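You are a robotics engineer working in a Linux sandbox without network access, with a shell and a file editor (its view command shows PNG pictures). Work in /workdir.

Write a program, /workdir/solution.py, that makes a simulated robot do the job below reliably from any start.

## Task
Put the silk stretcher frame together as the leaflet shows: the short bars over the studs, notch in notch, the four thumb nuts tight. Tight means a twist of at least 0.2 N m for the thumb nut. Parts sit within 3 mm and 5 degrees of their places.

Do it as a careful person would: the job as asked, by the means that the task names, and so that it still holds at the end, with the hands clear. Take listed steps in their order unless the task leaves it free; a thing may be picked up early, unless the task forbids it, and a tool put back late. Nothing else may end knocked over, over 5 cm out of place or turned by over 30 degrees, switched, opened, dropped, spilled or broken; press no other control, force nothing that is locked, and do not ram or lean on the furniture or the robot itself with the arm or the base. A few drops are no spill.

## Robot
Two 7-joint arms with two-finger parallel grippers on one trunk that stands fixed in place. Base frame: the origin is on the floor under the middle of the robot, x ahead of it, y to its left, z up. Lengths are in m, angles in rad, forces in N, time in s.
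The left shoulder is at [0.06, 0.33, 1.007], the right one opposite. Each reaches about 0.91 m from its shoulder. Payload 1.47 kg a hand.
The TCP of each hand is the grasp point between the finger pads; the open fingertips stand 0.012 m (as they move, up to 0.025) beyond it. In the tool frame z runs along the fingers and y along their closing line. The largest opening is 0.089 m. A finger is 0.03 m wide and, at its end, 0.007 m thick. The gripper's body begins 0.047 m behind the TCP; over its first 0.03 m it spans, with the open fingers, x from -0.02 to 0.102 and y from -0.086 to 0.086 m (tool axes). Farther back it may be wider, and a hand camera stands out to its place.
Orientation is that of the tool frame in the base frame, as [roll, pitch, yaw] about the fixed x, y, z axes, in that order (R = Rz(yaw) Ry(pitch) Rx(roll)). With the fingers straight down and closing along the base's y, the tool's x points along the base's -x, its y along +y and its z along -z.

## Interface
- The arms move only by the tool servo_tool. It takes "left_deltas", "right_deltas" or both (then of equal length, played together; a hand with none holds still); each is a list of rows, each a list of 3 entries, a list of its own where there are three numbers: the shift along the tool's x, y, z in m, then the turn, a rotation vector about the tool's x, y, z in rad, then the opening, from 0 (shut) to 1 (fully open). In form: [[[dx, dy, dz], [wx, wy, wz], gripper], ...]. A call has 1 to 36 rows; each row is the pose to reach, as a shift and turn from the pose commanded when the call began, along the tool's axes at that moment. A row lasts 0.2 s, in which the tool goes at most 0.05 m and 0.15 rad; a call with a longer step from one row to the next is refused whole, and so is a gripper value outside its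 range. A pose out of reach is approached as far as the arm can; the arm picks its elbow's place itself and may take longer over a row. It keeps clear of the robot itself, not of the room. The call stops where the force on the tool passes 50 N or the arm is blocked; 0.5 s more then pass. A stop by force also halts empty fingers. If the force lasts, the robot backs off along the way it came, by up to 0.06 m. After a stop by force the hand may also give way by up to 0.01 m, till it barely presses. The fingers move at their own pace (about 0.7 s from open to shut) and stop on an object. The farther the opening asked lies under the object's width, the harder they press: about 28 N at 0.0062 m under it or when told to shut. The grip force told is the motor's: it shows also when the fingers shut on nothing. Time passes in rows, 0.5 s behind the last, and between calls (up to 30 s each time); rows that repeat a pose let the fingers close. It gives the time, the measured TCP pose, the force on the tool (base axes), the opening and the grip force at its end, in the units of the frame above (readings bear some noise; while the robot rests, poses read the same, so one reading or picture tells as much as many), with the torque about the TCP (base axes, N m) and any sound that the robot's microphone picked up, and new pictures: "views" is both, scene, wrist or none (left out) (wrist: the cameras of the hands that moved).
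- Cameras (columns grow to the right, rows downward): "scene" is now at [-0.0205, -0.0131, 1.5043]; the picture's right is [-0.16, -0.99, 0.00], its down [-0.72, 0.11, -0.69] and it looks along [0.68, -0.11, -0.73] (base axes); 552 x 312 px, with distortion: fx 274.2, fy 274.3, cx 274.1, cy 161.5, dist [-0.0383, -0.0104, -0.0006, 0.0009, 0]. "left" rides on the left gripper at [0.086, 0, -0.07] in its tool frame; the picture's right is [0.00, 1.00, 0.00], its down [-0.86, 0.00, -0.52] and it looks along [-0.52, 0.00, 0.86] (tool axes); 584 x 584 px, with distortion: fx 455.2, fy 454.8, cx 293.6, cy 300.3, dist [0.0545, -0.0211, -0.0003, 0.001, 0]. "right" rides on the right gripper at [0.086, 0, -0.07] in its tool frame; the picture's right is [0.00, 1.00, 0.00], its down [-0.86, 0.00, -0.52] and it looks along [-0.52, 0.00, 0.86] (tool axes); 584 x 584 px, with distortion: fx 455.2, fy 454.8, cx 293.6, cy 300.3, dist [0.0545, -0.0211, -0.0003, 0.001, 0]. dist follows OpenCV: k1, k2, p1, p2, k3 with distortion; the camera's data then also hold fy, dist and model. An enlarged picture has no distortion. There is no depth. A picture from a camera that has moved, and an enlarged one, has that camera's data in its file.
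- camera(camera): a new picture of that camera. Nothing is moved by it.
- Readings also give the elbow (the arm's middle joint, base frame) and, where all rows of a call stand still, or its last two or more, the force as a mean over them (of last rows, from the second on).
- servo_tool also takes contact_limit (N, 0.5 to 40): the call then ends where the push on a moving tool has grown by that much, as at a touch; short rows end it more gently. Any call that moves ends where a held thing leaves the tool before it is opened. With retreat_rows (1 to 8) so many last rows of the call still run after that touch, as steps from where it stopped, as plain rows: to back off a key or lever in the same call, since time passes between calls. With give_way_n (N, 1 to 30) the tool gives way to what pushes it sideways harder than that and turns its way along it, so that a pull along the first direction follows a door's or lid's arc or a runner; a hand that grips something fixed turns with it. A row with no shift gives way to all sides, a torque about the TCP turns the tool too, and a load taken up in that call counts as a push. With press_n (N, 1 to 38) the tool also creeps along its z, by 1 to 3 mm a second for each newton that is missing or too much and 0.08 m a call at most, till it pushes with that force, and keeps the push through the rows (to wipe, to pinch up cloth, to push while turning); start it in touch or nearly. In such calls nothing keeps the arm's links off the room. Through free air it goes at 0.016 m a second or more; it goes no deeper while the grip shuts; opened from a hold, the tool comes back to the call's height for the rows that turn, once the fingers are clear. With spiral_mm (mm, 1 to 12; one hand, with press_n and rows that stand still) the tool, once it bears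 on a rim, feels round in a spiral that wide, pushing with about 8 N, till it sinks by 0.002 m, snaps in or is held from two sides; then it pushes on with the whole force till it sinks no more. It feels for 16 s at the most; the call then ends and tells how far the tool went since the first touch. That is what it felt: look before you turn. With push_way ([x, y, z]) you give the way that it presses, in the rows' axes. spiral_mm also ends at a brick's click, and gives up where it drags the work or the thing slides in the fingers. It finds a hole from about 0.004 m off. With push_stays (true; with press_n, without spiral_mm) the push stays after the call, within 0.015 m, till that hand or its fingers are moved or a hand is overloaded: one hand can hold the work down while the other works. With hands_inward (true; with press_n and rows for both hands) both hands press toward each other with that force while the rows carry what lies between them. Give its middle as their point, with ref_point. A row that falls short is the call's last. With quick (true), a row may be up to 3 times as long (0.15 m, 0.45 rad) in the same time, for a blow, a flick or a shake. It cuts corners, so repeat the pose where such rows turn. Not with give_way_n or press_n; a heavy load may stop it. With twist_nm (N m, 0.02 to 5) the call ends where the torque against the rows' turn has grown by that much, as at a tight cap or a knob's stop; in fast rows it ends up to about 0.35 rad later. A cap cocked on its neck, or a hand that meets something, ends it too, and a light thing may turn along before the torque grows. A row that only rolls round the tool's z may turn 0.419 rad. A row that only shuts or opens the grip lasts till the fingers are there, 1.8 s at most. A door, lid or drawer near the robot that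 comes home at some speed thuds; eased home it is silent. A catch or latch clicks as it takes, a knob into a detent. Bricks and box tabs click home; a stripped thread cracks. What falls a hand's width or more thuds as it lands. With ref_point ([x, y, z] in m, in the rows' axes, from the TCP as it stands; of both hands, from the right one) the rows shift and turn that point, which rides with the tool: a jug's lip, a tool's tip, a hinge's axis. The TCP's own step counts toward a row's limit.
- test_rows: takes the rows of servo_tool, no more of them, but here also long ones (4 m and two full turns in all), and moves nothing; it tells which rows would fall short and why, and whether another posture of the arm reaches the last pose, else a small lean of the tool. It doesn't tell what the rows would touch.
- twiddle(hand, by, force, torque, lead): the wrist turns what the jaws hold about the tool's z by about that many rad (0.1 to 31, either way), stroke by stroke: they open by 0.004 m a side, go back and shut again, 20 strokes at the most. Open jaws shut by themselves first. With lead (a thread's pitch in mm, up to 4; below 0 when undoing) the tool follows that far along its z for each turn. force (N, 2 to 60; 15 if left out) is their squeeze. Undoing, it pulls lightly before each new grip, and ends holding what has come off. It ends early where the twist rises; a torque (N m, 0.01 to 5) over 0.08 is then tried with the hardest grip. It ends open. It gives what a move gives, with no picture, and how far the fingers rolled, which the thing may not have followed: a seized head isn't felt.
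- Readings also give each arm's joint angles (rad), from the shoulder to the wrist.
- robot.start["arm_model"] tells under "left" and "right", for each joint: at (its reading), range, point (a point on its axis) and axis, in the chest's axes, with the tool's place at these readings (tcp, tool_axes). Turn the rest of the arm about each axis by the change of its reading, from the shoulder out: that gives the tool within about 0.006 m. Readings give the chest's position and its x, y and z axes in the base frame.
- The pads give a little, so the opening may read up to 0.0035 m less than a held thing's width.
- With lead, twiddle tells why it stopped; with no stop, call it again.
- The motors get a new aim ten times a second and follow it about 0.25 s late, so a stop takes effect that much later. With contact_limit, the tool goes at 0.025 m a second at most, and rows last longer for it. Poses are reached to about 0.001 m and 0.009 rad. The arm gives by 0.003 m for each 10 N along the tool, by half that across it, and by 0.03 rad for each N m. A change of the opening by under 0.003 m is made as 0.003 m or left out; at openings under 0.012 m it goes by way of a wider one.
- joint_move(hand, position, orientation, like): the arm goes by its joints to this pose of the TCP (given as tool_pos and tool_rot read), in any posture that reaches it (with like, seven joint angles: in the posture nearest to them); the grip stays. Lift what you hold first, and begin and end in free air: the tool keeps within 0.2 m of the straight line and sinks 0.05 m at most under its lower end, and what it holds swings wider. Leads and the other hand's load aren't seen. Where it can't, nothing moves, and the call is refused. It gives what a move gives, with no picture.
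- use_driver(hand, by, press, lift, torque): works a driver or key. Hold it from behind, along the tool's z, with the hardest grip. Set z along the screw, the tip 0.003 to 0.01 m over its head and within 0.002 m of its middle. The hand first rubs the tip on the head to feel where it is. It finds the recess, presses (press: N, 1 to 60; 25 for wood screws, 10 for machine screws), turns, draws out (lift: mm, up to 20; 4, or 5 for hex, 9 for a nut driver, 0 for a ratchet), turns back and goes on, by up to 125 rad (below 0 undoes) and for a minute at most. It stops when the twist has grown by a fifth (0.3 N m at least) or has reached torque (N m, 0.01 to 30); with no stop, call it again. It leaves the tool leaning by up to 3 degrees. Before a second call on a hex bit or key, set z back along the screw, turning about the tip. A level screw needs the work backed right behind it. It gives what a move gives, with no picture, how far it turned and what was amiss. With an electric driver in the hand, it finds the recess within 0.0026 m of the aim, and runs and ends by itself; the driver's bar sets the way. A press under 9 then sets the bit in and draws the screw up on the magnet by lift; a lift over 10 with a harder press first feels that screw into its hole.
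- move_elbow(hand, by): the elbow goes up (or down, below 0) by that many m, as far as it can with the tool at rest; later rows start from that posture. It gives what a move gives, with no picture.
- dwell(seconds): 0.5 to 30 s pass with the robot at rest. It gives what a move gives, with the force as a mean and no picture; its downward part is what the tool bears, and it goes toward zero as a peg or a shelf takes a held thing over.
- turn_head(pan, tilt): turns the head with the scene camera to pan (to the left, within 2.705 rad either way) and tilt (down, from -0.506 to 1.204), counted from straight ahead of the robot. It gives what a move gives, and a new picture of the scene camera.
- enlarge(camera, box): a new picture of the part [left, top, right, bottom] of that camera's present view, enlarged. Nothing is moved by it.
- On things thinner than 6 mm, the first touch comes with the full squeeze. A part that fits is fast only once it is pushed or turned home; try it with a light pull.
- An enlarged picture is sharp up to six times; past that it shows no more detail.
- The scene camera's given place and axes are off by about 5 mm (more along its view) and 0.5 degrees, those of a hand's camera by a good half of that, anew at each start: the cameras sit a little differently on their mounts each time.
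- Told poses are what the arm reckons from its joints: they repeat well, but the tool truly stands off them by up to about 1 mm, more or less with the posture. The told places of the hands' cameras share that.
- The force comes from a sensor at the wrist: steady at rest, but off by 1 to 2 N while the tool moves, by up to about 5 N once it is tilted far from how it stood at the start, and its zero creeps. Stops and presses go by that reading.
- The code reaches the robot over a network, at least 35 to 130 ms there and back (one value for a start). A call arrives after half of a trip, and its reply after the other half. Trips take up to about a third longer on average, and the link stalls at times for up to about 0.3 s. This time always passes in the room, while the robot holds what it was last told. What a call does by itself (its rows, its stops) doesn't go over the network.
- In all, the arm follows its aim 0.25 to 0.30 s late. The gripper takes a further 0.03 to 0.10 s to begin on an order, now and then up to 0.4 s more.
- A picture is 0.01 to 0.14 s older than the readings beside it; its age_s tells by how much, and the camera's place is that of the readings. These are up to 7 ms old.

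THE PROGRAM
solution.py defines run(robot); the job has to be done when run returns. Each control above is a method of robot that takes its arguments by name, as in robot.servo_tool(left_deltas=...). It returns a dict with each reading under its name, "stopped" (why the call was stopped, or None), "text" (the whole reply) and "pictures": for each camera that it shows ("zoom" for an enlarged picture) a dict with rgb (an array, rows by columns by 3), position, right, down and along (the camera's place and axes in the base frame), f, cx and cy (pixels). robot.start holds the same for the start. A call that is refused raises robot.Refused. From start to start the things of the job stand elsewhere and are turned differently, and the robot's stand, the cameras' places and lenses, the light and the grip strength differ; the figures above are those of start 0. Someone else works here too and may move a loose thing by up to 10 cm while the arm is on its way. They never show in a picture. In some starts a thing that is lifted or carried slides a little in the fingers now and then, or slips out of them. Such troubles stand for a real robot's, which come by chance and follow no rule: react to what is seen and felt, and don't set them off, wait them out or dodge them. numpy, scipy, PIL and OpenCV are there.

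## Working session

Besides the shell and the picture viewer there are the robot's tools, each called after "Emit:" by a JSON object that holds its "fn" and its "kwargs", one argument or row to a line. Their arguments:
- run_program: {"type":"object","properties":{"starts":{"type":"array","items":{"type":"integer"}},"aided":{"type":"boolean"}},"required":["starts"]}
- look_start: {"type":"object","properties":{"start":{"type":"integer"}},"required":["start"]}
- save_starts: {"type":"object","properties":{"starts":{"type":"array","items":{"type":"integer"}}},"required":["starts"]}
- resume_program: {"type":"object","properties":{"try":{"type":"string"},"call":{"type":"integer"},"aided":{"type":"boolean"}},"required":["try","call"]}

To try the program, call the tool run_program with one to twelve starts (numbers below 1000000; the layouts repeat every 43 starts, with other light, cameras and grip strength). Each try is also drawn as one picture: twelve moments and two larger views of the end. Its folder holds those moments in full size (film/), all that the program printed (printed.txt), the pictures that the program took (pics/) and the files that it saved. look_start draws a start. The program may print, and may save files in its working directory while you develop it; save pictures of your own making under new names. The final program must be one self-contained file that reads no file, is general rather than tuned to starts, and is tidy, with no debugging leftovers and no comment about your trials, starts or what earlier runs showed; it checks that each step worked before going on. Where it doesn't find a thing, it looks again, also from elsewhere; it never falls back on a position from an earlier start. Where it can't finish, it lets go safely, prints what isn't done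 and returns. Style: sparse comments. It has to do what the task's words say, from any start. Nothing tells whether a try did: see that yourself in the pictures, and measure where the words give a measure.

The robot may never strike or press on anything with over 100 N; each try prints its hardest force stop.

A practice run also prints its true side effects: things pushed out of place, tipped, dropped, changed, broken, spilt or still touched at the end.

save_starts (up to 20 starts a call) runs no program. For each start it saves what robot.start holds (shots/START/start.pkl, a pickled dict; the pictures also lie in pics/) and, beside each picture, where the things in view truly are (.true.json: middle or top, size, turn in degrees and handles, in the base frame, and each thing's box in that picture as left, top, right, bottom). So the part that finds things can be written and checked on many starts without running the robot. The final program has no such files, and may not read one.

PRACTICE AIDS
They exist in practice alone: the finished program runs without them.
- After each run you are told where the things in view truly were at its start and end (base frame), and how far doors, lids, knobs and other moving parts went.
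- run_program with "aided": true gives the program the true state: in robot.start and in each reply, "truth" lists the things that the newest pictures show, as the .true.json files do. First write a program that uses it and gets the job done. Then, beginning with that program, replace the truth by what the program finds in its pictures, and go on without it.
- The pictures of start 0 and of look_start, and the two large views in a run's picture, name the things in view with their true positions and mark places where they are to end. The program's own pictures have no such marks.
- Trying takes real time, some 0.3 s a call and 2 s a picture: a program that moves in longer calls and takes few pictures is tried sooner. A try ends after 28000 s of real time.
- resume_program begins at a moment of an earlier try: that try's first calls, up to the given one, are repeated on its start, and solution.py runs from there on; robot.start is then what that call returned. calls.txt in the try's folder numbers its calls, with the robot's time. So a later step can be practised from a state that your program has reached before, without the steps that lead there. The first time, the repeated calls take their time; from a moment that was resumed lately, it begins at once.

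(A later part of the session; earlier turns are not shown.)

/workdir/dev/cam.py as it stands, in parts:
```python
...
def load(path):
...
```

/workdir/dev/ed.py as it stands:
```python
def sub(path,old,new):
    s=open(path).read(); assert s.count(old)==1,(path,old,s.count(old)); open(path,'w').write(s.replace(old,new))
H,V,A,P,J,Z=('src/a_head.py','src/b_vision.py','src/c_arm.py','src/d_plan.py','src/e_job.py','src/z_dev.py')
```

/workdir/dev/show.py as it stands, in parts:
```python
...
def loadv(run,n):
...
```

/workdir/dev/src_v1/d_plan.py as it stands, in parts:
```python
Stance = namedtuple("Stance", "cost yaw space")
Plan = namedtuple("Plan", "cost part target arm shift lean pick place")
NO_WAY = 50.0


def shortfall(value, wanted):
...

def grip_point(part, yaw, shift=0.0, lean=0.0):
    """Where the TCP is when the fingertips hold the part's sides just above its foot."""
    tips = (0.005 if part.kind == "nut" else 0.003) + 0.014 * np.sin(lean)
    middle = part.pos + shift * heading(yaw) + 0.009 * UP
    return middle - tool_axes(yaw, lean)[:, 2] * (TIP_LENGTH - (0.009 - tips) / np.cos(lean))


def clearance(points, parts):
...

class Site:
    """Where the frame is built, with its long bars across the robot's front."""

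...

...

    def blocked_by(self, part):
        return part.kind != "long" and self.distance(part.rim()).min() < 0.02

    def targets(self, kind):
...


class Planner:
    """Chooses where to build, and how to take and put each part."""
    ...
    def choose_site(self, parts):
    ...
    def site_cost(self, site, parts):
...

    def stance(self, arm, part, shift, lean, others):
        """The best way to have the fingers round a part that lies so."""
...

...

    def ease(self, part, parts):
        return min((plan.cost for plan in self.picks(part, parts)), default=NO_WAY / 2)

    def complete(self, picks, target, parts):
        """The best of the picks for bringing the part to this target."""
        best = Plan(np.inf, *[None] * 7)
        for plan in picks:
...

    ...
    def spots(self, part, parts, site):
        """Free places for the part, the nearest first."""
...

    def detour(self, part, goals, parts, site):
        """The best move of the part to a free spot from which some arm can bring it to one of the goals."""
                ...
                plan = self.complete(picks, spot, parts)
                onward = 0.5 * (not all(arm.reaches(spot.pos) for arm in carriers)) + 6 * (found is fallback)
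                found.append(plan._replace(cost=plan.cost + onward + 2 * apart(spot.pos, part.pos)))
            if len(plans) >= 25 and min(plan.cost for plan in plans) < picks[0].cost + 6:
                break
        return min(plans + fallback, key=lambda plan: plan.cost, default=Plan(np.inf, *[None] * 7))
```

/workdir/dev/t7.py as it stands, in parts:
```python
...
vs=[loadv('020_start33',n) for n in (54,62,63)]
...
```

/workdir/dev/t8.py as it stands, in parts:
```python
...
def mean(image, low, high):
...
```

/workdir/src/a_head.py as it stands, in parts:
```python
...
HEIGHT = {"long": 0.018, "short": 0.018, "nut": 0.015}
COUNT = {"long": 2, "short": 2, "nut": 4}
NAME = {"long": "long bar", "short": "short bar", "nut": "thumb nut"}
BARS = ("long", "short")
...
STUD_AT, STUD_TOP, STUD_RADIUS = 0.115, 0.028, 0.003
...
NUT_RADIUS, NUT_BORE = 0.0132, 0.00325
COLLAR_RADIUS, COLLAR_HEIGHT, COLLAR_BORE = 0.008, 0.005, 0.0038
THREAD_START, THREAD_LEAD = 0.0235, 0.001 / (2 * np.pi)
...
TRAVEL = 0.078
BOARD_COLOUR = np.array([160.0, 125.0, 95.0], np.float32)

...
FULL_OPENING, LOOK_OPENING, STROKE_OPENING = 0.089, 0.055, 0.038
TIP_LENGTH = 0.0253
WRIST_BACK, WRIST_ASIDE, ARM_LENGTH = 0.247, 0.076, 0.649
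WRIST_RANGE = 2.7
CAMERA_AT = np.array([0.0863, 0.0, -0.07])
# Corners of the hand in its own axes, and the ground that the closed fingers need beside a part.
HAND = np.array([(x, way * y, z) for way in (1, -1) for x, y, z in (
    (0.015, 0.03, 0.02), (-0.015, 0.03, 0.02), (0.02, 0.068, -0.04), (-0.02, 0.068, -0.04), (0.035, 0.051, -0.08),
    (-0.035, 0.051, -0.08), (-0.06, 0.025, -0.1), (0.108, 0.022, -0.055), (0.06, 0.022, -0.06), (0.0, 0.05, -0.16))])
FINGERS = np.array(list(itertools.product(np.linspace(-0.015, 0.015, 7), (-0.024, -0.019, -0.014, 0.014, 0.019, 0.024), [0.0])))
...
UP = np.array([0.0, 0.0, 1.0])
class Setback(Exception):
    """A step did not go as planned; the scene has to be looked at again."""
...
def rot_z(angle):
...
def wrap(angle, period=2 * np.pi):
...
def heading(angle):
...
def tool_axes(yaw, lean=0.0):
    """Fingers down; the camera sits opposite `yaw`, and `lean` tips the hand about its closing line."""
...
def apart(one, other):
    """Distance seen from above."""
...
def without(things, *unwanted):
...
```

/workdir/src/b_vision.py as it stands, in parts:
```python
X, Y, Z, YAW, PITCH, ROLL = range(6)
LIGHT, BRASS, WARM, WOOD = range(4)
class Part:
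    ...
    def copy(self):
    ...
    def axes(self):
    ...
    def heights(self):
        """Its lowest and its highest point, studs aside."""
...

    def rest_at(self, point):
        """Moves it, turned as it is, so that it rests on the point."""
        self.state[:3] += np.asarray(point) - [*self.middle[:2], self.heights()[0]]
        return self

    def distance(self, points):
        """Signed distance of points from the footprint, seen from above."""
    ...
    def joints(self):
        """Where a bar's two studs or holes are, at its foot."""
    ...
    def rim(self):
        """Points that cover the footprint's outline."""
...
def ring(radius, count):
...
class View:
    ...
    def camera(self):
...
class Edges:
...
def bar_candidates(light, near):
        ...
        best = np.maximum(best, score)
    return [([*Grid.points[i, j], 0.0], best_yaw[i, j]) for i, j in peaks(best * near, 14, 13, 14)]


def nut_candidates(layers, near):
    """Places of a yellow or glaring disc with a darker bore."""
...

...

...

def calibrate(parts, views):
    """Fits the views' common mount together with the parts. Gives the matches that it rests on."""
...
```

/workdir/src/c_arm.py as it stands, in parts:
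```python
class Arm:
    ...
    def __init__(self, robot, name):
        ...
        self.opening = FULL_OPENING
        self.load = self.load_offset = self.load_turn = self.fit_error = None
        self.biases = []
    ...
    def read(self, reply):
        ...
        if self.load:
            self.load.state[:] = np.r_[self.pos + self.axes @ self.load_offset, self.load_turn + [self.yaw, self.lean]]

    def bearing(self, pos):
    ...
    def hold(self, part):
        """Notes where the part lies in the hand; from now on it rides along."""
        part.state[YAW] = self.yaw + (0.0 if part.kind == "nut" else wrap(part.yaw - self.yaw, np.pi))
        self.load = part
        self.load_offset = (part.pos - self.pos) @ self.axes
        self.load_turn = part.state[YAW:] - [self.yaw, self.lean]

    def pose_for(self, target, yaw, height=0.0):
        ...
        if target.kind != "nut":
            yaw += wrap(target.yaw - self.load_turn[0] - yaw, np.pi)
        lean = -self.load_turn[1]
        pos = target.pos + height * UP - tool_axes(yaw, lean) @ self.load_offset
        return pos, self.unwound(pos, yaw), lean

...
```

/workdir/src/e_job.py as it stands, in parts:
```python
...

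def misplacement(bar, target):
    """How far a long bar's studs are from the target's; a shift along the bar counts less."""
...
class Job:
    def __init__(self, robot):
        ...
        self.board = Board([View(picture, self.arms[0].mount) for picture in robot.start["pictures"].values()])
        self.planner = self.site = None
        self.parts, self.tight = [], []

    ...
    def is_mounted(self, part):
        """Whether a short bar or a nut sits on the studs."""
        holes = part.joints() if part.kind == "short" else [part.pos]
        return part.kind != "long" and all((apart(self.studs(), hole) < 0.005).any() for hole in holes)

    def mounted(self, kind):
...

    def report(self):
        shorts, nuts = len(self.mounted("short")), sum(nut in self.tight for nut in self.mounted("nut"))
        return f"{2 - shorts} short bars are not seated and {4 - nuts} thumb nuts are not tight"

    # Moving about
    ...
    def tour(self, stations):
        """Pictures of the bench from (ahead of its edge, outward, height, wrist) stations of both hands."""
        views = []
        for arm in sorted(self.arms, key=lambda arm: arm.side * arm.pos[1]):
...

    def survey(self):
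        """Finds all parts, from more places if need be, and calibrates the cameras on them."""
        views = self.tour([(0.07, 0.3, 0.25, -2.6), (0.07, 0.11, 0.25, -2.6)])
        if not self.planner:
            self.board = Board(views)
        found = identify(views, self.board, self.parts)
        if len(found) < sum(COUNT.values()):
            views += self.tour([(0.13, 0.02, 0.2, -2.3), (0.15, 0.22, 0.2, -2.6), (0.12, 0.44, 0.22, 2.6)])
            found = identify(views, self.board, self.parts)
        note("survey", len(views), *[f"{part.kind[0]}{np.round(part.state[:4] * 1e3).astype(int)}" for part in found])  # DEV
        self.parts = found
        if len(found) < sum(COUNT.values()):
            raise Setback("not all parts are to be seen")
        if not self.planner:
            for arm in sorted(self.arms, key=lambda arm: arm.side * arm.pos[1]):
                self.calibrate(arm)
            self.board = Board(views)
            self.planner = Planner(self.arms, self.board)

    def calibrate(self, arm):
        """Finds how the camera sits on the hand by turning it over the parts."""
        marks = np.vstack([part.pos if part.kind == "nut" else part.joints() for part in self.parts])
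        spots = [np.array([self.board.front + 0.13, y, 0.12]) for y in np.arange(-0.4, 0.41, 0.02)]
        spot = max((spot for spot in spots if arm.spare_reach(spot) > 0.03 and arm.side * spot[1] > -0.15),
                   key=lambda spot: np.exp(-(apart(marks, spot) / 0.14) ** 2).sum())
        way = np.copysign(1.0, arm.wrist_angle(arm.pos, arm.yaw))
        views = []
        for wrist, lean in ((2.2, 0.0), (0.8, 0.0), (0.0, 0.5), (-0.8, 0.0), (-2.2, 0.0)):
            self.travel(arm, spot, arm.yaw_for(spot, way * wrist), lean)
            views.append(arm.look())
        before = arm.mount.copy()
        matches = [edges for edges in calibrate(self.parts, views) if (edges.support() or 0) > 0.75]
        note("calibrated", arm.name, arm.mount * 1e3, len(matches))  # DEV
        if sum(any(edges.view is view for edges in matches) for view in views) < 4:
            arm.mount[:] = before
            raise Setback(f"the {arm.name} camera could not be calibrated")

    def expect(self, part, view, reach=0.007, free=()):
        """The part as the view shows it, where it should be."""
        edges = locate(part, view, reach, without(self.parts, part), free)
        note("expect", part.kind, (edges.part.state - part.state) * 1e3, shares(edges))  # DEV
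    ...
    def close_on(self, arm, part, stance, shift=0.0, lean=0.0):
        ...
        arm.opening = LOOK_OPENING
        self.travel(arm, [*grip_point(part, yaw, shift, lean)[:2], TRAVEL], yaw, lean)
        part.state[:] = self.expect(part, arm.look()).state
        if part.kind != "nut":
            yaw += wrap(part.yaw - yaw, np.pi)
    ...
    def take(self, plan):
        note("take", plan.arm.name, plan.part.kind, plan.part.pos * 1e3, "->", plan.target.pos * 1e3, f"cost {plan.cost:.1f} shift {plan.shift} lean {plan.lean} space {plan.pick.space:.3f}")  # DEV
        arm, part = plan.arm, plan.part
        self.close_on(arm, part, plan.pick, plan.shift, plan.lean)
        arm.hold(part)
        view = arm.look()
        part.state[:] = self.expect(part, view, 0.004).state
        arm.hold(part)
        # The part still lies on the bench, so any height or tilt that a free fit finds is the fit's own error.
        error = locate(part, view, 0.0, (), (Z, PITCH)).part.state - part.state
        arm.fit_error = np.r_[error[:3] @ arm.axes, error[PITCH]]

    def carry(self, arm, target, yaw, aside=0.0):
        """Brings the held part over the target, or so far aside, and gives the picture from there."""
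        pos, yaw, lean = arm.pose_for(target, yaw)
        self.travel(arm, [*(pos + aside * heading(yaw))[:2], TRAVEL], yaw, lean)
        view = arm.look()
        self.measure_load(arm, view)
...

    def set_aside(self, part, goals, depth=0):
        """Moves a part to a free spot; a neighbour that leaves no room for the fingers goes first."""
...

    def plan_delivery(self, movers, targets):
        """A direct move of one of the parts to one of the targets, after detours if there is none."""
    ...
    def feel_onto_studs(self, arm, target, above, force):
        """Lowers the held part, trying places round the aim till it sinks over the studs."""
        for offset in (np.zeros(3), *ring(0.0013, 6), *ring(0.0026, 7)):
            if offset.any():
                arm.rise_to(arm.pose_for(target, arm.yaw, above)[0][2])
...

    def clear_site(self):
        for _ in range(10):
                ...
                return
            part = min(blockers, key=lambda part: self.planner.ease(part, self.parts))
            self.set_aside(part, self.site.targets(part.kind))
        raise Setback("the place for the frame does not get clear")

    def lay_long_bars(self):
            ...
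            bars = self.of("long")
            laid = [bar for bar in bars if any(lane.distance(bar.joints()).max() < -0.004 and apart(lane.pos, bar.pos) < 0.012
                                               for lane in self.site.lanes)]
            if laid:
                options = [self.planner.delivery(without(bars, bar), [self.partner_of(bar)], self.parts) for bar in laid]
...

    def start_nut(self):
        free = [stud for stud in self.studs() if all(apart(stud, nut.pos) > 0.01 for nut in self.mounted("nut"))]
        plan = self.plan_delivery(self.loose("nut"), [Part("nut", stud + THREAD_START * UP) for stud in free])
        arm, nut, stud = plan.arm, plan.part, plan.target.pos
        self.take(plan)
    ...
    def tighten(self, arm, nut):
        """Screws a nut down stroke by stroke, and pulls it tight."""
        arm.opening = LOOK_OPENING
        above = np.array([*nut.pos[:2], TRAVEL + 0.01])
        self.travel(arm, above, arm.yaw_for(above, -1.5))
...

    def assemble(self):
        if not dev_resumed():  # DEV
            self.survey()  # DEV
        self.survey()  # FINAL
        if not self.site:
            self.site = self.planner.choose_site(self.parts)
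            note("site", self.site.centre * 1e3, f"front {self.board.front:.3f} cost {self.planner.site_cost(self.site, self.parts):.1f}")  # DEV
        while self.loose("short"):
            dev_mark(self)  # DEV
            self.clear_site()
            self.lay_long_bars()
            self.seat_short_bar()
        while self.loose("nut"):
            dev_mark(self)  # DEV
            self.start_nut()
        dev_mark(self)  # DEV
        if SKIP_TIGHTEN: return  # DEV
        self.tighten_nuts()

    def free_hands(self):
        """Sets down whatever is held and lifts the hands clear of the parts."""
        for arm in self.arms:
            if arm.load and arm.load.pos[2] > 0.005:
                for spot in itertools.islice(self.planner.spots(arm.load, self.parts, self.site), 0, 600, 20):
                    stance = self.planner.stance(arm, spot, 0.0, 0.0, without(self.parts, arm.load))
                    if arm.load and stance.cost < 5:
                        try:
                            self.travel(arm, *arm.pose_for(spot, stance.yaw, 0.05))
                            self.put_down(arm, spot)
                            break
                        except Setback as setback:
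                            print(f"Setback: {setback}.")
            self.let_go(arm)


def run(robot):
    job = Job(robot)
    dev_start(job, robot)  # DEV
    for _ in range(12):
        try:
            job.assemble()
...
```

```bash
cd /workdir && cp -r src dev/src_v2_pre && python - <<'EOF'
exec(open('dev/ed.py').read())
sub(H,"COLLAR_RADIUS, COLLAR_HEIGHT, COLLAR_BORE = 0.008, 0.005, 0.0038","COLLAR_RADIUS, COLLAR_HEIGHT, COLLAR_BORE = 0.008, 0.005, 0.0035")
sub(H,"WRIST_RANGE = 2.7\n","WRIST_RANGE, GREATEST_LEAN = 2.7, 1.15\n")
sub(V,'''    def rest_at(self, point):
        """Moves it, turned as it is, so that it rests on the point."""
        self.state[:3] += np.asarray(point) - [*self.middle[:2], self.heights()[0]]
        return self
''','''    def is_perched(self):
        """Whether it lies on something other than the bench."""
        low, high = self.heights()
        return low > 0.005 if self.kind == "nut" else high > HEIGHT[self.kind] + 0.006

    def put(self, middle, yaw, pitch):
        self.state[YAW:] = yaw, pitch, 0.0
        self.state[:3] += middle - self.middle
        return self

    def rest_at(self, point):
        """Moves it, turned as it is, so that it rests on the point."""
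        self.state[:3] += np.asarray(point) - [*self.middle[:2], self.heights()[0]]
        return self

    def square_to(self, yaw):
        """Takes out its roll, as fingers do that close across this yaw."""
        if self.kind != "nut":
            yaw += wrap(self.yaw - yaw, np.pi)
        up = self.axes()[:, 2]
        return self.put(self.middle, yaw, np.arctan2(up @ heading(yaw), up[2]))

    def settle(self):
        """Rounds a freely fitted pose to lying on a face, where it nearly does. A nut's pitch ends at or below 0."""
        if self.kind == "nut":
            up, face = self.axes()[:, 2], round(self.tilt / (np.pi / 2)) * np.pi / 2
            self.put(self.middle, np.arctan2(-up[1], -up[0]), -(face if abs(self.tilt - face) < 0.2 else self.tilt))
        elif not self.is_perched():
            self.put(self.middle, self.yaw, 0.0)
        return self if self.is_perched() else self.rest_at([*self.middle[:2], 0.0])
''')
s=open(V).read()
i=s.index("def nut_candidates(layers, near):"); j=s.index("def calibrate(parts, views):")
new='''def ring_mean(image, inner, outer):
    radius = np.hypot(*np.mgrid[-11:12, -11:12]) * Grid.STEP
    band = (radius >= inner) & (radius < outer)
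    return cv2.filter2D(np.ascontiguousarray(image), -1, band / band.sum())


def disc_candidates(view, near):
    """Places of a yellow or glaring disc with a darker bore."""
    layers, sharpness = Grid.flatten(view, HEIGHT["nut"])
    score = np.max([ring_mean(image, 0.005, 0.012) - np.maximum(ring_mean(image, 0.015, 0.021), ring_mean(image, 0, 0.0025))
                    for image in (layers[..., BRASS], layers[..., LIGHT])], axis=0)
    return [[*Grid.points[i, j], 0.0] for i, j in peaks(score * near * (sharpness > 0), 18, 9, 14)]


def brassiness(view, level):
    """How deep the yellow is within a nut's size of each place: about 0.75 for brass, under 0.5 for wood."""
    layers, sharpness = Grid.flatten(view, level)
    return ring_mean(layers[..., BRASS] / (layers[..., LIGHT] + 20) * (sharpness > 0), 0.003, 0.013)


def credibility(edges):
    """0 to 1: how well the fit shows a part of just this kind."""
    seen = [share for share in map(edges.support, range(6)) if share is not None]
    least, usual = (2, 2) if edges.part.kind == "nut" else (3, 6)
    if len(seen) < least:
        return 0.0
    return float(np.mean(seen) * min(1.0, 0.3 + 1.5 * min(seen)) * min(1.0, len(seen) / usual) ** 0.25)


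def borne_out(edges):
    """Whether an expected part is there, judged by what is in view of it."""
    groups = ((0,), (1, 2)) if edges.part.kind == "nut" else ((0, 1), (2, 3, 4, 5))
    seen = [share for share in (edges.support(*group) for group in groups) if share is not None]
    return bool(seen) and min(seen) > 0.55


def most_telling(part, views, others=()):
    return sorted(views, key=lambda view: -np.sqrt(Edges(part, view, others).scale).sum())[:2]


def best_fit(guess, views, reach, others=(), free=()):
    return max((locate(guess, view, reach, others, free) for view in most_telling(guess, views, others)), key=credibility)


def fit_freely(part, views, others=()):
    """Fits the whole pose of a part to several views at once. Gives how credible it is in each."""
    turns = (PITCH, ROLL) if part.kind == "nut" else (YAW, PITCH, ROLL)
    knobs = [([(part.state, index)], 0.005 if index <= Z else 0.1) for index in (X, Y, Z, *turns)]
    for span in (0.003, 0.002, 0.0012, 0.0008):
        matches = [Edges(part, view, others).snap(span) for view in views]
        adjust(matches, knobs, 2)
    return [credibility(edges) for edges in matches]


def credible(fits):
    """The fits that show a part, the best first."""
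    return sorted((edges for edges in fits if credibility(edges) > 0.72), key=lambda edges: -credibility(edges) - 1e-5 * edges.scale.mean())


def bar_fits(views, board, level=0.0, pitches=(0.0,)):
    light = np.ascontiguousarray(Grid.mosaic(views, level + HEIGHT["long"])[..., LIGHT])
    return credible([best_fit(Part(kind, pos + level * UP, yaw, pitch), views, 0.006, free=(Z, PITCH))
                     for pos, yaw in bar_candidates(light, board.inside > -0.02) for kind in BARS for pitch in pitches])


def upright_nut_fits(views, board):
    return credible([locate(Part("nut", pos), view, 0.003) for view in views for pos in disc_candidates(view, board.inside > -0.006)])


def admit(parts, part):
    """Adds the part to the list, unless it is there already or its kind is complete."""
    def coincides(other):
        if "nut" in (part.kind, other.kind):
            return part.kind == other.kind and apart(part.middle, other.middle) < 0.014
        return other.distance(part.pos) < 0.004 and abs(wrap(part.yaw - other.yaw, np.pi)) < 0.3 and abs(part.pos[2] - other.pos[2]) < 0.012

    if lacks(parts, part.kind) and not any(map(coincides, parts)):
        parts.append(part)


def lacks(parts, *kinds):
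    return any(sum(part.kind == kind for part in parts) < COUNT[kind] for kind in kinds)


def flat_parts(views, board):
    """The parts that lie upright on the bench; this much can be told before the cameras are calibrated."""
    parts = []
    for edges in bar_fits(views, board) + upright_nut_fits(views, board):
        admit(parts, locate(Part(edges.part.kind, edges.part.pos * [1, 1, 0], edges.part.yaw), edges.view, 0.004).part)
    return parts


def still_there(part, views, others):
    edges = best_fit(part, views, 0.008, others)
    if borne_out(edges) and credibility(edges) > 0.6:
        part.state[:] = edges.part.state
        return True
    return False


def add_bars(parts, views, board):
    """Adds the missing bars to the list, wherever they lie flat or across other parts."""
    for level, pitches in ((0.0, (0.0,)), (0.012, (-0.1, 0.1)), (0.022, (0.0, -0.18, 0.18)), (0.034, (0.0, -0.28, 0.28))):
        if lacks(parts, *BARS):
            for edges in bar_fits(views, board, level, pitches):
                fit_freely(edges.part, most_telling(edges.part, views))
                admit(parts, edges.part.settle())


def nut_hints(views, board, parts):
    """Rough places that may show a nut other than the known ones, the likeliest first."""
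    def is_known(point, view):
        eye = view.camera()[0]
        return any(apart(eye + (point - eye) * (nut.middle[2] - eye[2]) / (point[2] - eye[2]), nut.middle) < 0.016
                   for nut in parts if nut.kind == "nut")

    hints = [(credibility(edges), edges.part.middle, edges.view) for edges in upright_nut_fits(views, board)]
    for view in views:
        brass = brassiness(view, 0.012) * (board.inside > -0.025)
        hints += [(brass[i, j], np.array([*Grid.points[i, j], 0.012]), view) for i, j in peaks(brass, 0.48, 9, 6)]
    points = []
    for _, point, view in sorted(hints, key=lambda hint: -hint[0]):
        if not is_known(point, view) and all(apart(point, other) > 0.02 for other in points):
            points.append(point)
    return points


def make_out_nut(hint, views, parts):
    """The nut that close views show near the hint, however it lies; None if there is none."""
    attitudes = [(0.0, 0.0), (0.0, -np.pi), *itertools.product(np.arange(12) * np.pi / 6, (-0.8, -np.pi / 2, -2.35))]
    near = apart(Grid.points, hint) < 0.03
    for nut in (part for part in parts if part.kind == "nut"):
        near &= apart(Grid.points, nut.middle) > 0.02
    best, best_score = None, 0.55
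    for level in (0.0, 0.012, 0.024):
        brass, view = max(((brassiness(view, level + 0.011) * near, view) for view in views), key=lambda pair: pair[0].max())
        spot = Grid.points[np.unravel_index(np.argmax(brass), brass.shape)] if brass.max() > 0.48 else hint
        for yaw, pitch in attitudes:
            nut = Part("nut", np.zeros(3), yaw, pitch).rest_at([*spot[:2], level])
            search(nut, view, {X: (0.006, 0.0012), Y: (0.006, 0.0012)}, parts)
            score = np.mean(fit_freely(nut, views, parts))
            if score > best_score and nut.heights()[0] > -0.004:
                best, best_score = nut, score
    note("made out", best and best.state * 1e3, best and best.tilt, best_score)  # DEV
    return best and best.settle()


'''
s=s[:i]+new+s[j:]
s=s.replace('return [([*Grid.points[i, j], 0.0], best_yaw[i, j]) for','return [(np.array([*Grid.points[i, j], 0.0]), best_yaw[i, j]) for')
open(V,'w').write(s)
EOF
cat > dev/t9.py <<'EOF'
exec(open('dev/t7.py').read().split("if __name__=='__main__':\n  for")[0])
import time
def note(*a): print(*a)
views=[loadv('020_start33',n)[1] for n in range(54,58)]
parts=loadv('020_start33',54)[2]
board=Board(views)
t=time.time()
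known=[p for p in parts if still_there(p,views,without(parts,p))]
print(len(known),time.time()-t); t=time.time()
h=nut_hints(views,board,known); print(h,time.time()-t); t=time.time()
nut=make_out_nut(h[0],[vs[1][1],vs[2][1]],known); print(nut.state,time.time()-t)
t=time.time()
ps=[p for p in known if p.kind=='nut']; add_bars(ps,views,board); print([(p.kind,p.state*1e3) for p in ps],time.time()-t)
print([(p.kind,p.state*1e3) for p in known])
EOF
python dev/t9.py
```

```text
7 0.31423330307006836
[array([ 0.52, -0.35,  0.01])] 0.7567176818847656
made out [  524.05  -348.24    14.92     0.   -3146.09    -2.06] 3.136646923376045 0.9666666666666667
[ 0.52 -0.35  0.02 -2.71 -3.14  0.  ] 3.4551849365234375
[('nut', array([ 633.83, -113.53,   23.7 , 5002.59,    0.  ,    0.  ])), ('nut', array([ 473.72, -195.56,    0.  , 3405.59,    0.  ,    0.  ])), ('nut', array([ 693.34, -432.79,    0.  ,  -67.33,    0.  ,    0.  ])), ('long', array([ 633.7 ,    1.16,    0.  , 1573.23,    0.  ,    0.  ])), ('long', array([ 504.37,   -0.79,    0.  , 1578.61,    0.  ,    0.  ])), ('short', array([565.84, 114.62,   0.  ,  15.13,   0.  ,   0.  ]))] 11.122758388519287
[('nut', array([ 633.83, -113.53,   23.7 , 5002.59,    0.  ,    0.  ])), ('short', array([ 569.14, -114.55,    0.  , 3149.14,    0.  ,    0.  ])), ('nut', array([ 473.72, -195.56,    0.  , 3405.59,    0.  ,    0.  ])), ('short', array([ 567.42,  114.64,    0.  , 3156.02,    0.  ,    0.  ])), ('nut', array([ 693.34, -432.79,    0.  ,  -67.33,    0.  ,    0.  ])), ('long', array([ 632.57,    0.96,    0.  , 4713.71,    0.  ,    0.  ])), ('long', array([ 503.03,   -1.3 ,    0.  , 4720.21,    0.  ,    0.  ]))]
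```

```bash
cd /workdir && python - <<'EOF'
exec(open('dev/ed.py').read())
sub(V,"def bar_fits(views, board, level=0.0, pitches=(0.0,)):","def bar_fits(views, board, others=(), level=0.0, pitches=(0.0,)):")
sub(V,"views, 0.006, free=(Z, PITCH))\n                     for pos","views, 0.006, others, (Z, PITCH))\n                     for pos")
sub(V,'''            for edges in bar_fits(views, board, level, pitches):
                fit_freely(edges.part, most_telling(edges.part, views))
''','''            above = [part for part in parts if part.heights()[1] > level + 0.025]
            for edges in bar_fits(views, board, above, level, pitches):
                fit_freely(edges.part, most_telling(edges.part, views), above)
''')
# arm
sub(A,'''            self.load.state[:] = np.r_[self.pos + self.axes @ self.load_offset, self.load_turn + [self.yaw, self.lean]]
''','''            self.load.put(self.pos + self.axes @ self.load_offset, self.yaw + self.load_yaw, self.lean + self.load_pitch)
''')
sub(A,"self.load = self.load_offset = self.load_turn = self.fit_error = None","self.load = self.load_offset = self.load_yaw = self.load_pitch = self.fit_error = None")
sub(A,'''        part.state[YAW] = self.yaw + (0.0 if part.kind == "nut" else wrap(part.yaw - self.yaw, np.pi))
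        self.load = part
        self.load_offset = (part.pos - self.pos) @ self.axes
        self.load_turn = part.state[YAW:] - [self.yaw, self.lean]
''','''        self.load = part.square_to(self.yaw)
        self.load_offset = (part.middle - self.pos) @ self.axes
        self.load_yaw, self.load_pitch = part.yaw - self.yaw, part.pitch - self.lean
''')
sub(A,'''            yaw += wrap(target.yaw - self.load_turn[0] - yaw, np.pi)
        lean = -self.load_turn[1]
        pos = target.pos + height * UP - tool_axes(yaw, lean) @ self.load_offset
''','''            yaw += wrap(target.yaw - self.load_yaw - yaw, np.pi)
        lean = wrap(target.pitch - self.load_pitch)
        pos = target.middle + height * UP - tool_axes(yaw, lean) @ self.load_offset
''')
# planner
sub(P,'''    tips = (0.005 if part.kind == "nut" else 0.003) + 0.014 * np.sin(lean)
    middle = part.pos + shift * heading(yaw) + 0.009 * UP
    return middle - tool_axes(yaw, lean)[:, 2] * (TIP_LENGTH - (0.009 - tips) / np.cos(lean))
''','''    spare = 0.003 if part.kind != "nut" else 0.005 if part.tilt < 0.2 else 0.0015
    tips = spare + 0.014 * abs(np.sin(lean))
    return foot_point(part, yaw, shift) + 0.009 * UP - tool_axes(yaw, lean)[:, 2] * (TIP_LENGTH - (0.009 - tips) / np.cos(lean))
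''')
sub(P,'''def grip_point(part,''','''def foot_point(part, yaw, shift):
    """The level of the part's foot, so far from its middle toward `yaw`."""
    if part.kind == "nut":
        return np.array([*part.middle[:2], part.heights()[0]]) + shift * heading(yaw)
    return part.point(shift * np.cos(part.yaw - yaw), 0.0, 0.009) - 0.009 * UP


def grip_point(part,''')
sub(P,'''class Site:''','''def obstacles(parts, level):
    """The parts that rise above the level, with a nut standing in for each stud."""
    studs = [Part("nut", stud + (STUD_TOP - HEIGHT["nut"]) * UP) for part in parts if part.kind == "long" for stud in part.joints()]
    return [part for part in parts + studs if part.heights()[1] > level + 0.004]


class Site:''')
s=open(P).read()
i=s.index("    def stance(self"); j=s.index("    def ease(self")
s=s[:i]+'''    def stance(self, arm, part, shift, lean, others, yaws=None):
        """The best way to have the fingers round a part that lies so."""
        best = Stance(np.inf, 0.0, 0.0)
        in_the_way = obstacles(others, min(foot_point(part, part.yaw, way * shift)[2] for way in (1, -1)))
        if yaws is None:
            any_way = part.kind == "nut" and np.sin(part.tilt) < 0.2
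            yaws = np.arange(24) * np.pi / 12 if any_way else (part.yaw, part.yaw + np.pi)
        for yaw in yaws:
            pos = grip_point(part, yaw, shift, lean)
            reach = arm.spare_reach(np.array([*pos[:2], max(TRAVEL, pos[2] + 0.045)]), yaw, lean)
            wrist = WRIST_RANGE - abs(arm.wrist_angle(pos, yaw))
            if reach < 0.002 or wrist < 0:
                continue
            room = self.board.room(pos + HAND @ tool_axes(yaw, lean).T)
            space = clearance(foot_point(part, yaw, shift) + FINGERS @ rot_z(yaw).T, in_the_way)
            cost = (2 * shortfall(reach, 0.04) + shortfall(wrist, 0.9) + 3 * shortfall(room, 0.02) + 4 * shortfall(space, 0.014)
                    + 0.05 * abs(arm.wrist_angle(pos, yaw)) + NO_WAY * (space < 0.001))
            best = min(best, Stance(cost, yaw, space))
        return best

    def picks(self, part, parts, leans=(0.0,), shifts=None, yaws=None):
        """Plans, still without a target, for all ways to take the part; the best first."""
        plans = []
        for arm, shift, lean in itertools.product(self.arms, shifts or GRIP_SHIFTS[part.kind], leans):
            pick = self.stance(arm, part, shift, lean, without(parts, part), yaws)
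            cost = pick.cost + (500 if part.kind == "nut" else 25) * abs(shift) + 5 * abs(lean)
            cost += 0.3 * (not arm.reaches(part.pos) or arm.side * part.pos[1] < 0)
            plans.append(Plan(cost, part, None, arm, shift, lean, pick, None))
        return sorted((plan for plan in plans if np.isfinite(plan.cost)), key=lambda plan: plan.cost)

'''+s[j:]
s=s.replace('''NO_WAY = 50.0
''','''NO_PLAN = Plan(np.inf, *[None] * 7)
NO_WAY = 50.0
GRIP_SHIFTS = {"long": (0, 0.02, -0.02, 0.04, -0.04), "short": (0, 0.025, -0.025), "nut": (0, 0.006, -0.006)}
''').replace("best = Plan(np.inf, *[None] * 7)","best = NO_PLAN").replace("default=Plan(np.inf, *[None] * 7))","default=NO_PLAN)")
s=s.replace('''                onward = 0.5 * (not all(arm.reaches(spot.pos) for arm in carriers)) + 6 * (found is fallback)
                found.append(plan._replace(cost=plan.cost + onward + 2 * apart(spot.pos, part.pos)))
''','''                onward = 0.5 * (not all(arm.reaches(spot.pos) for arm in carriers)) + 6 * (found is fallback)
                found.append(plan._replace(cost=plan.cost + onward + self.spot_cost(part, spot)))
''')
s=s.replace('''    def detour(self''','''    def spot_cost(self, part, spot):
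        return 2 * apart(spot.pos, part.pos) + 3 * shortfall(self.board.margin(spot.rim()), 0.07)

    def detour(self''')
s+='''
    def tipping(self, nut, parts, site):
        """The best move that tips a nut toward upright, by a quarter turn at most, and lays it on a free spot."""
        others = without(parts, nut)
        needed = nut.tilt - (np.pi / 2 if nut.tilt > 1.9 else 0.0)
        start = np.clip(GREATEST_LEAN - needed, -0.2 if nut.tilt > 1.9 else -0.35, 0.0)
        forward = None if np.sin(nut.tilt) < 0.2 else [nut.yaw]
        options = [(plan, min(start + needed, GREATEST_LEAN)) for plan in self.picks(nut, parts, (start,), (-0.004, 0.004), forward)]
        options += [(plan._replace(cost=plan.cost + 30), 0.0) for plan in self.picks(nut, parts)[:2]]
        best = NO_PLAN
        for spot, (plan, lean), yaw in itertools.product(self.spots(nut, parts, site), options, (np.pi / 2, -np.pi / 2)):
            cost = plan.cost + self.spot_cost(nut, spot) + 10 * shortfall(self.board.margin(spot.rim()), 0.1)
            hand = Part("short", spot.pos + 0.12 * heading(yaw), yaw)
            if cost < best.cost and (lean < 0.6 or clearance(hand.rim(), others) > 0.055):
                pitch = nut.copy().square_to(plan.pick.yaw).pitch + lean - plan.lean
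                target = Part("nut", spot.pos, yaw, pitch).rest_at(spot.pos)
                place = self.stance(plan.arm, target, plan.shift, lean, others, [yaw])
                if cost + place.cost < best.cost:
                    best = plan._replace(cost=cost + place.cost, target=target, place=place)
        return best

    def way_out(self, part, parts):
        """The direction in which a part slides best into the open."""
        others = obstacles(without(parts, part), part.heights()[0])

        def gain(way):
            rims = [part.rim() + step * way[:2] for step in (0.005, 0.015, 0.03)]
            return sum(min(clearance(rim, others), self.board.margin(rim)) for rim in rims)

        return max(ring(1, 24), key=gain)
'''
open(P,'w').write(s)
EOF
```

```text
(no output)
```

```bash
cd /workdir && python - <<'EOF'
exec(open('dev/ed.py').read())
sub(P,"(start,), (-0.004, 0.004), forward)]","(start,), (-0.004,), forward)]")
sub(H,"BOARD_COLOUR =","""# Where the hands look from, in two rounds: beyond the bench's edge, outward, height, wrist angle.
STATIONS = (((0.07, 0.3, 0.25, -2.6), (0.07, 0.11, 0.25, -2.6)),
            ((0.13, 0.02, 0.2, -2.3), (0.15, 0.22, 0.2, -2.6), (0.12, 0.44, 0.22, 2.6)))
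BOARD_COLOUR =""")
sub(J,"        self.planner = self.site = None\n","        self.planner = self.site = self.handled = None\n")
sub(J,'''        holes = part.joints() if part.kind == "short" else [part.pos]
        return part.kind != "long" and all((apart(self.studs(), hole) < 0.005).any() for hole in holes)
''','''        if part.kind == "nut":
            holes, is_down = [part.pos], part.tilt < 0.1 and part.pos[2] < THREAD_START + 0.003
        else:
            holes, is_down = part.joints(), part.kind == "short" and not part.is_perched()
        return is_down and all((apart(self.studs(), hole) < 0.005).any() for hole in holes)
''')
sub(J,'''    def report(self):
        shorts, nuts = len(self.mounted("short")), sum(nut in self.tight for nut in self.mounted("nut"))
        return f"{2 - shorts} short bars are not seated and {4 - nuts} thumb nuts are not tight"
''','''    def left_to_do(self):
        nuts = self.mounted("nut")
        counts = {"short bars to seat": 2 - len(self.mounted("short")), "thumb nuts to put on": 4 - len(nuts),
                  "thumb nuts to tighten": 4 - sum(nut in self.tight for nut in nuts)}
        return ", ".join(f"{what}: {count}" for what, count in counts.items() if count)
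''')
sub(J,'''        """Pictures of the bench from (ahead of its edge, outward, height, wrist) stations of both hands."""
''','')
s=open(J).read()
i=s.index("    def survey(self):"); j=s.index("    def calibrate(self, arm):")
s=s[:i]+'''    def survey(self):
        """Finds all parts, from more places if need be. Those that lie where they were known keep their identity."""
        views, found = [], []
        for stations in STATIONS:
            views += self.tour(stations)
            if not self.planner:
                self.get_bearings(views)
            for part in without(self.parts, *found):
                if still_there(part, views, without(self.parts, part)):
                    admit(found, part)
            add_bars(found, views, self.board)
            for hint in nut_hints(views, self.board, found)[:5] if lacks(found, "nut") else ():
                nut = lacks(found, "nut") and self.examine(hint, found)
                if nut:
                    admit(found, nut)
                    add_bars(found, views, self.board)
            # What is missing may lie under a bar that has fallen across it.
            explained = not lacks(found, *COUNT) or any(part.kind in BARS and part.is_perched() for part in found)
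            note("survey", len(views), len(found), *[f"{part.kind[0]}{np.round(part.state * 1e3).astype(int).tolist()}" for part in found])  # DEV
            dev_truth(self)  # DEV
            if explained:
                break
        for part in self.parts:
            admit(found, part)
        self.parts = found
        if not explained:
            raise Setback("not all parts are to be seen")

    def examine(self, hint, others):
        """Looks closely at a place where a nut may lie."""
        arm = max(self.arms, key=lambda arm: arm.spare_reach(hint))
        arm.opening = FULL_OPENING
        views = []
        for aside in (0.035, -0.035):
            pos = np.array([min(hint[0] - 0.02, self.board.front + 0.24), hint[1] + aside, 0.11])
            pos -= 1.5 * max(0.0, 0.015 - arm.spare_reach(pos)) * heading(arm.bearing(pos))
            self.travel(arm, pos, arm.yaw_for(pos, np.copysign(2.5, arm.wrist_angle(arm.pos, arm.yaw))))
            views.append(arm.look())
        return make_out_nut(hint, views, others)

    def get_bearings(self, views):
        """Maps the bench, and calibrates the cameras on the parts."""
        self.board = Board(views)
        self.parts = flat_parts(views, self.board)
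        if not self.parts:
            raise Setback("no part is to be seen")
        for arm in sorted(self.arms, key=lambda arm: arm.side * arm.pos[1]):
            self.calibrate(arm)
        self.board = Board(views)
        self.planner = Planner(self.arms, self.board)

'''+s[j:]
open(J,'w').write(s)
sub(J,'''        self.travel(arm, [*grip_point(part, yaw, shift, lean)[:2], TRAVEL], yaw, lean)
        part.state[:] = self.expect(part, arm.look()).state
''','''        self.travel(arm, [*grip_point(part, yaw, shift, lean)[:2], max(TRAVEL, part.heights()[1] + 0.045)], yaw, lean)
        part.state[:] = self.expect(part, arm.look(), free=unknowns(part)).state
''')
sub(J,'''        arm, part = plan.arm, plan.part
        self.close_on(arm, part, plan.pick, plan.shift, plan.lean)
        arm.hold(part)
        view = arm.look()
        part.state[:] = self.expect(part, view, 0.004).state
        arm.hold(part)
        # The part still lies on the bench, so any height or tilt that a free fit finds is the fit's own error.
        error = locate(part, view, 0.0, (), (Z, PITCH)).part.state - part.state
        arm.fit_error = np.r_[error[:3] @ arm.axes, error[PITCH]]
''','''        arm, part = plan.arm, plan.part
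        self.handled = part
        self.close_on(arm, part, plan.pick, plan.shift, plan.lean)
        arm.hold(part)
        if not is_askew(part):
            view = arm.look()
            part.state[:] = self.expect(part, view, 0.004, unknowns(part)).state
            arm.hold(part)
            # The part is not lifted yet, so any further height or tilt that a free fit finds is the fit's own error.
            error = locate(part, view, 0.0, (), (Z, PITCH)).part.state - part.state
            arm.fit_error = np.r_[error[:3] @ arm.axes, error[PITCH]]
''')
sub(J,'''        self.travel(arm, [*(pos + aside * heading(yaw))[:2], TRAVEL], yaw, lean)
''','''        arm.rise_to(max(TRAVEL, arm.pos[2] + 0.047))
        self.travel(arm, [*(pos + aside * heading(yaw))[:2], max(TRAVEL, arm.pos[2] - 0.002)], yaw, lean)
''')
s=open(J).read()
i=s.index("    def set_aside(self"); j=s.index("    def plan_delivery(self")
s=s[:i]+'''    def set_aside(self, part, goals=None, depth=0):
        """Moves a part to a free spot, from where it can reach the goals; a nut that lies askew is tipped on the way."""
        site = self.site if self.loose("short") and part.kind != "long" else None
        if is_askew(part):
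            plan = self.planner.tipping(part, self.parts, site)
        else:
            plan = self.planner.detour(part, goals or self.site.targets(part.kind), self.parts, site)
        if plan.cost >= NO_WAY:
            self.make_room(part, depth)
        elif is_askew(part):
            self.tip(plan)
        else:
            self.take(plan)
            self.carry(plan.arm, plan.target, plan.place.yaw)
            self.put_down(plan.arm, plan.target)
            self.let_go(plan.arm)

    def tip(self, plan):
        arm, nut = plan.arm, plan.part
        self.take(plan)
        pos, yaw, _ = arm.pose_for(plan.target, plan.place.yaw)
        self.travel(arm, [*pos[:2], TRAVEL], yaw)
        self.put_down(arm, plan.target)
        self.let_go(arm)
        seen = self.examine(plan.target.middle, without(self.parts, nut))
        if not seen:
            raise Setback("a thumb nut has rolled away")
        nut.state[:] = seen.state

    def make_room(self, part, depth):
        """Moves the neighbour that keeps the fingers from a part, or else drags the part itself."""
        neighbour = min(without(self.parts, part), key=lambda other: other.distance(part.rim()).min())
        is_fixed = self.mounted("short") and neighbour in self.frame()
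        if depth > 1 or is_fixed or part.is_perched() or neighbour.distance(part.rim()).min() > 0.02:
            self.drag(part)
        else:
            self.set_aside(neighbour, depth=depth + 1)

    def drag(self, part):
        """Slides a part into the open under the shut fingertips."""
        way = self.planner.way_out(part, self.parts)
        yaws = np.arctan2(way[1], way[0]) + np.array([0.0, np.pi])
        stance, arm = min(((self.planner.stance(arm, part, 0.0, 0.0, [], yaws), arm) for arm in self.arms), key=lambda pair: pair[0])
        if stance.cost >= NO_WAY:
            raise Setback(f"a {NAME[part.kind]} is out of reach")
        note("drag", arm.name, part.kind, part.pos * 1e3, way)  # DEV
        self.handled = part
        arm.opening = LOOK_OPENING
        self.travel(arm, [*part.middle[:2], TRAVEL + 0.01], stance.yaw)
        part.state[:] = self.expect(part, arm.look()).state
        pos = np.array([*(part.middle + 0.003 * way)[:2], part.heights()[1] + TIP_LENGTH])
        arm.set_opening(0.0)
        arm.go((pos + 0.012 * UP, arm.yaw, 0.0), step=0.012)
        arm.lower((pos, arm.yaw, 0.0), 0.004, 3.0)
        arm.follow([(arm.pos + 0.035 * way, arm.yaw, 0.0)], 0.004, press_n=5.0)
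        note("dragged", (arm.pos - pos) * 1e3)  # DEV
        part.state[[X, Y]] += (arm.pos - pos)[:2]
        arm.rise_to(TRAVEL)
        arm.set_opening(LOOK_OPENING)

'''+s[j:]
open(J,'w').write(s)
sub(J,'''        for offset in (np.zeros(3), *ring(0.0013, 6), *ring(0.0026, 7)):
''','''        for offset in (np.zeros(3), *ring(0.0013, 6), *(ring(0.0026, 7) if target.kind == "nut" else ())):
''')
sub(J,'''    def clear_site(self):''','''    def unstack(self):
        """Lays parts that have fallen onto others back on the bench, the topmost first."""
        for _ in range(5):
            perched = [part for part in without(self.parts, *self.mounted("nut")) if part.is_perched()]
            if not perched:
                return
            part = max(perched, key=lambda part: part.middle[2])
            self.set_aside(part)
            if part.kind in BARS:
                self.survey()
        raise Setback("parts are left lying on each other")

    def clear_site(self):''')
sub(J,'''            part = min(blockers, key=lambda part: self.planner.ease(part, self.parts))
            self.set_aside(part, self.site.targets(part.kind))
''','''            self.set_aside(min(blockers, key=lambda part: self.planner.ease(part, self.parts)))
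''')
sub(J,'''            laid = [bar for bar in bars if any(lane.distance(bar.joints()).max() < -0.004 and apart(lane.pos, bar.pos) < 0.012
                                               for lane in self.site.lanes)]
''','''            laid = [bar for bar in bars if self.mounted("short") or self.site.has_in_lane(bar)]
''')
sub(P,'''    def blocked_by(self, part):''','''    def has_in_lane(self, bar):
        return any(lane.distance(bar.joints()).max() < -0.004 and apart(lane.pos, bar.pos) < 0.012 for lane in self.lanes)

    def blocked_by(self, part):''')
sub(J,'''    def start_nut(self):
        free = [stud for stud in self.studs() if all(apart(stud, nut.pos) > 0.01 for nut in self.mounted("nut"))]
        plan = self.plan_delivery(self.loose("nut"), [Part("nut", stud + THREAD_START * UP) for stud in free])
''','''    def upright_nuts(self):
        """The loose nuts that lie collar down; one is turned over if there is none."""
        for _ in range(6):
            nuts = [nut for nut in self.loose("nut") if not is_askew(nut)]
            if nuts:
                return nuts
            self.set_aside(min(self.loose("nut"), key=lambda nut: nut.tilt))
        raise Setback("a thumb nut does not come to lie collar down")

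    def start_nut(self):
        free = [stud for stud in self.studs() if all(apart(stud, nut.pos) > 0.01 for nut in self.mounted("nut"))]
        plan = self.plan_delivery(self.upright_nuts(), [Part("nut", stud + THREAD_START * UP) for stud in free])
''')
sub(J,'''        """Screws a nut down stroke by stroke, and pulls it tight."""
''','''        """Screws a nut down stroke by stroke, and pulls it tight."""
        self.handled = nut
''')
sub(J,'''def misplacement(''','''def is_askew(part):
    return part.kind == "nut" and part.tilt > 0.1


def unknowns(part):
    """What a fit has to find about the part, beside its place on the bench."""
    return (Z, PITCH) if part.kind in BARS and part.is_perched() else ()


def misplacement(''')
s=open(J).read()
i=s.index("    def assemble(self):")
s=s[:i]+'''    def assemble(self):
        if not dev_resumed():  # DEV
            self.survey()  # DEV
        self.survey()  # FINAL
        if self.mounted("short"):
            self.site = Site(*np.mean([bar.pos[:2] for bar in self.of("long")], axis=0))
        elif not self.site:
            self.site = self.planner.choose_site(self.parts)
            note("site", self.site.centre * 1e3, f"front {self.board.front:.3f} cost {self.planner.site_cost(self.site, self.parts):.1f}")  # DEV
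        dev_mark(self)  # DEV
        self.unstack()
        while self.loose("short"):
            dev_mark(self)  # DEV
            self.clear_site()
            self.lay_long_bars()
            self.seat_short_bar()
        while self.loose("nut"):
            dev_mark(self)  # DEV
            self.start_nut()
        dev_mark(self)  # DEV
        if SKIP_TIGHTEN: return  # DEV
        self.tighten_nuts()
        self.survey()
        if self.left_to_do():
            raise Setback("the last look shows that something is left to do")

    def lay_down_load(self, arm):
        """Puts the held part on the nearest free spot that the arm gets to."""
        part = arm.load
        pitch = arm.load_pitch if part.kind == "nut" and abs(arm.load_pitch) > 0.6 else 0.0
        for spot in itertools.islice(self.planner.spots(part, self.parts, self.site if part.kind != "long" else None), 0, 600, 12):
            spot = Part(part.kind, spot.pos, spot.yaw, pitch).rest_at(spot.pos)
            stance = self.planner.stance(arm, spot, 0.0, 0.0, without(self.parts, part))
            if stance.cost + self.planner.spot_cost(part, spot) < 4:
                try:
                    self.travel(arm, *arm.pose_for(spot, stance.yaw, 0.05))
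                    return self.put_down(arm, spot)
                except Setback as setback:
                    print(f"Setback: {setback}.")
                    if not arm.load:
                        return

    def free_hands(self):
        """Sets down whatever is held and lifts the hands well clear. The part last handled has to be found anew."""
        for arm in self.arms:
            if arm.load and arm.load.heights()[0] > 0.005:
                self.lay_down_load(arm)
            if arm.pos[2] < 0.12:
                arm.release()
                arm.follow([(np.array([*arm.pos[:2], 0.125]), arm.yaw, arm.lean)], 0.015)
        self.parts, self.handled = without(self.parts, self.handled), None

    def withdraw(self):
        self.free_hands()
        for arm in sorted(self.arms, key=lambda arm: -arm.side * arm.pos[1]):
            self.park(arm)


def run(robot):
    job = Job(robot)
    dev_start(job, robot)  # DEV
    setbacks = []
    while len(setbacks) < 30 and not (setbacks and setbacks.count(setbacks[-1]) > 5):
        try:
            if setbacks:
                job.free_hands()
                dev_mark(job)  # DEV
            job.assemble()
            break
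        except (Setback, robot.Refused) as setback:
            print(f"Setback: {setback}.")
            dev_setback(job, setback)  # DEV
            setbacks.append((str(setback), job.left_to_do()))
    left = job.left_to_do()
    print(f"Not done. Left are {left}." if left else "The frame is together and its four thumb nuts are tight.")
    for _ in range(3):
        try:
            return job.withdraw()
        except (Setback, robot.Refused) as setback:
            print(f"Setback: {setback}.")
'''
open(J,'w').write(s)
EOF
python - <<'EOF'
import json,pickle
print(open('/workdir/shots/0/pics/000_scene.true.json').read()[:1500] if __import__('os').path.exists('/workdir/shots/0/pics/000_scene.true.json') else __import__('glob').glob('/workdir/shots/0/**',recursive=True))
EOF
```

```text
{"time_s": 0.0, "things": [{"name": "long frame bar", "centre": [0.602, -0.151, 0.914], "size": [0.3, 0.028, 0.028], "yaw": 89.0, "tilt": 0, "foot_top_z": [0.9, 0.928], "box": [237, 138, 333, 157]}, {"name": "long frame bar", "centre": [0.54, -0.13, 0.914], "size": [0.3, 0.028, 0.028], "yaw": -85.0, "tilt": 0, "foot_top_z": [0.9, 0.928], "box": [231, 149, 331, 176]}, {"name": "short frame bar", "centre": [0.45, 0.046, 0.909], "size": [0.2, 0.028, 0.018], "yaw": 99.0, "tilt": 0, "foot_top_z": [0.9, 0.918], "box": [185, 178, 260, 208]}, {"name": "short frame bar", "centre": [0.573, -0.389, 0.909], "size": [0.2, 0.028, 0.018], "yaw": -11.0, "tilt": 0, "foot_top_z": [0.9, 0.918], "box": [353, 123, 372, 170]}, {"name": "thumb nut", "centre": [0.474, -0.163, 0.907], "size": [0.027, 0.027, 0.015], "yaw": -163.0, "tilt": 0, "foot_top_z": [0.9, 0.915], "box": [292, 172, 302, 182]}, {"name": "thumb nut", "centre": [0.577, -0.462, 0.907], "size": [0.027, 0.027, 0.015], "yaw": -180.0, "tilt": 0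, "foot_top_z": [0.9, 0.915], "box": [376, 138, 386, 145]}, {"name": "thumb nut", "centre": [0.414, -0.169, 0.907], "size": [0.027, 0.027, 0.015], "yaw": 41.0, "tilt": 0, "foot_top_z": [0.9, 0.915], "box": [300, 188, 310, 198]}, {"name": "thumb nut", "centre": [0.458, -0.314, 0.907], "size": [0.027, 0.027, 0.015], "yaw": -18.0, "tilt": 0, "foot_top_z": [0.9, 0.915], "box": [345, 170, 355, 180]}]}
```

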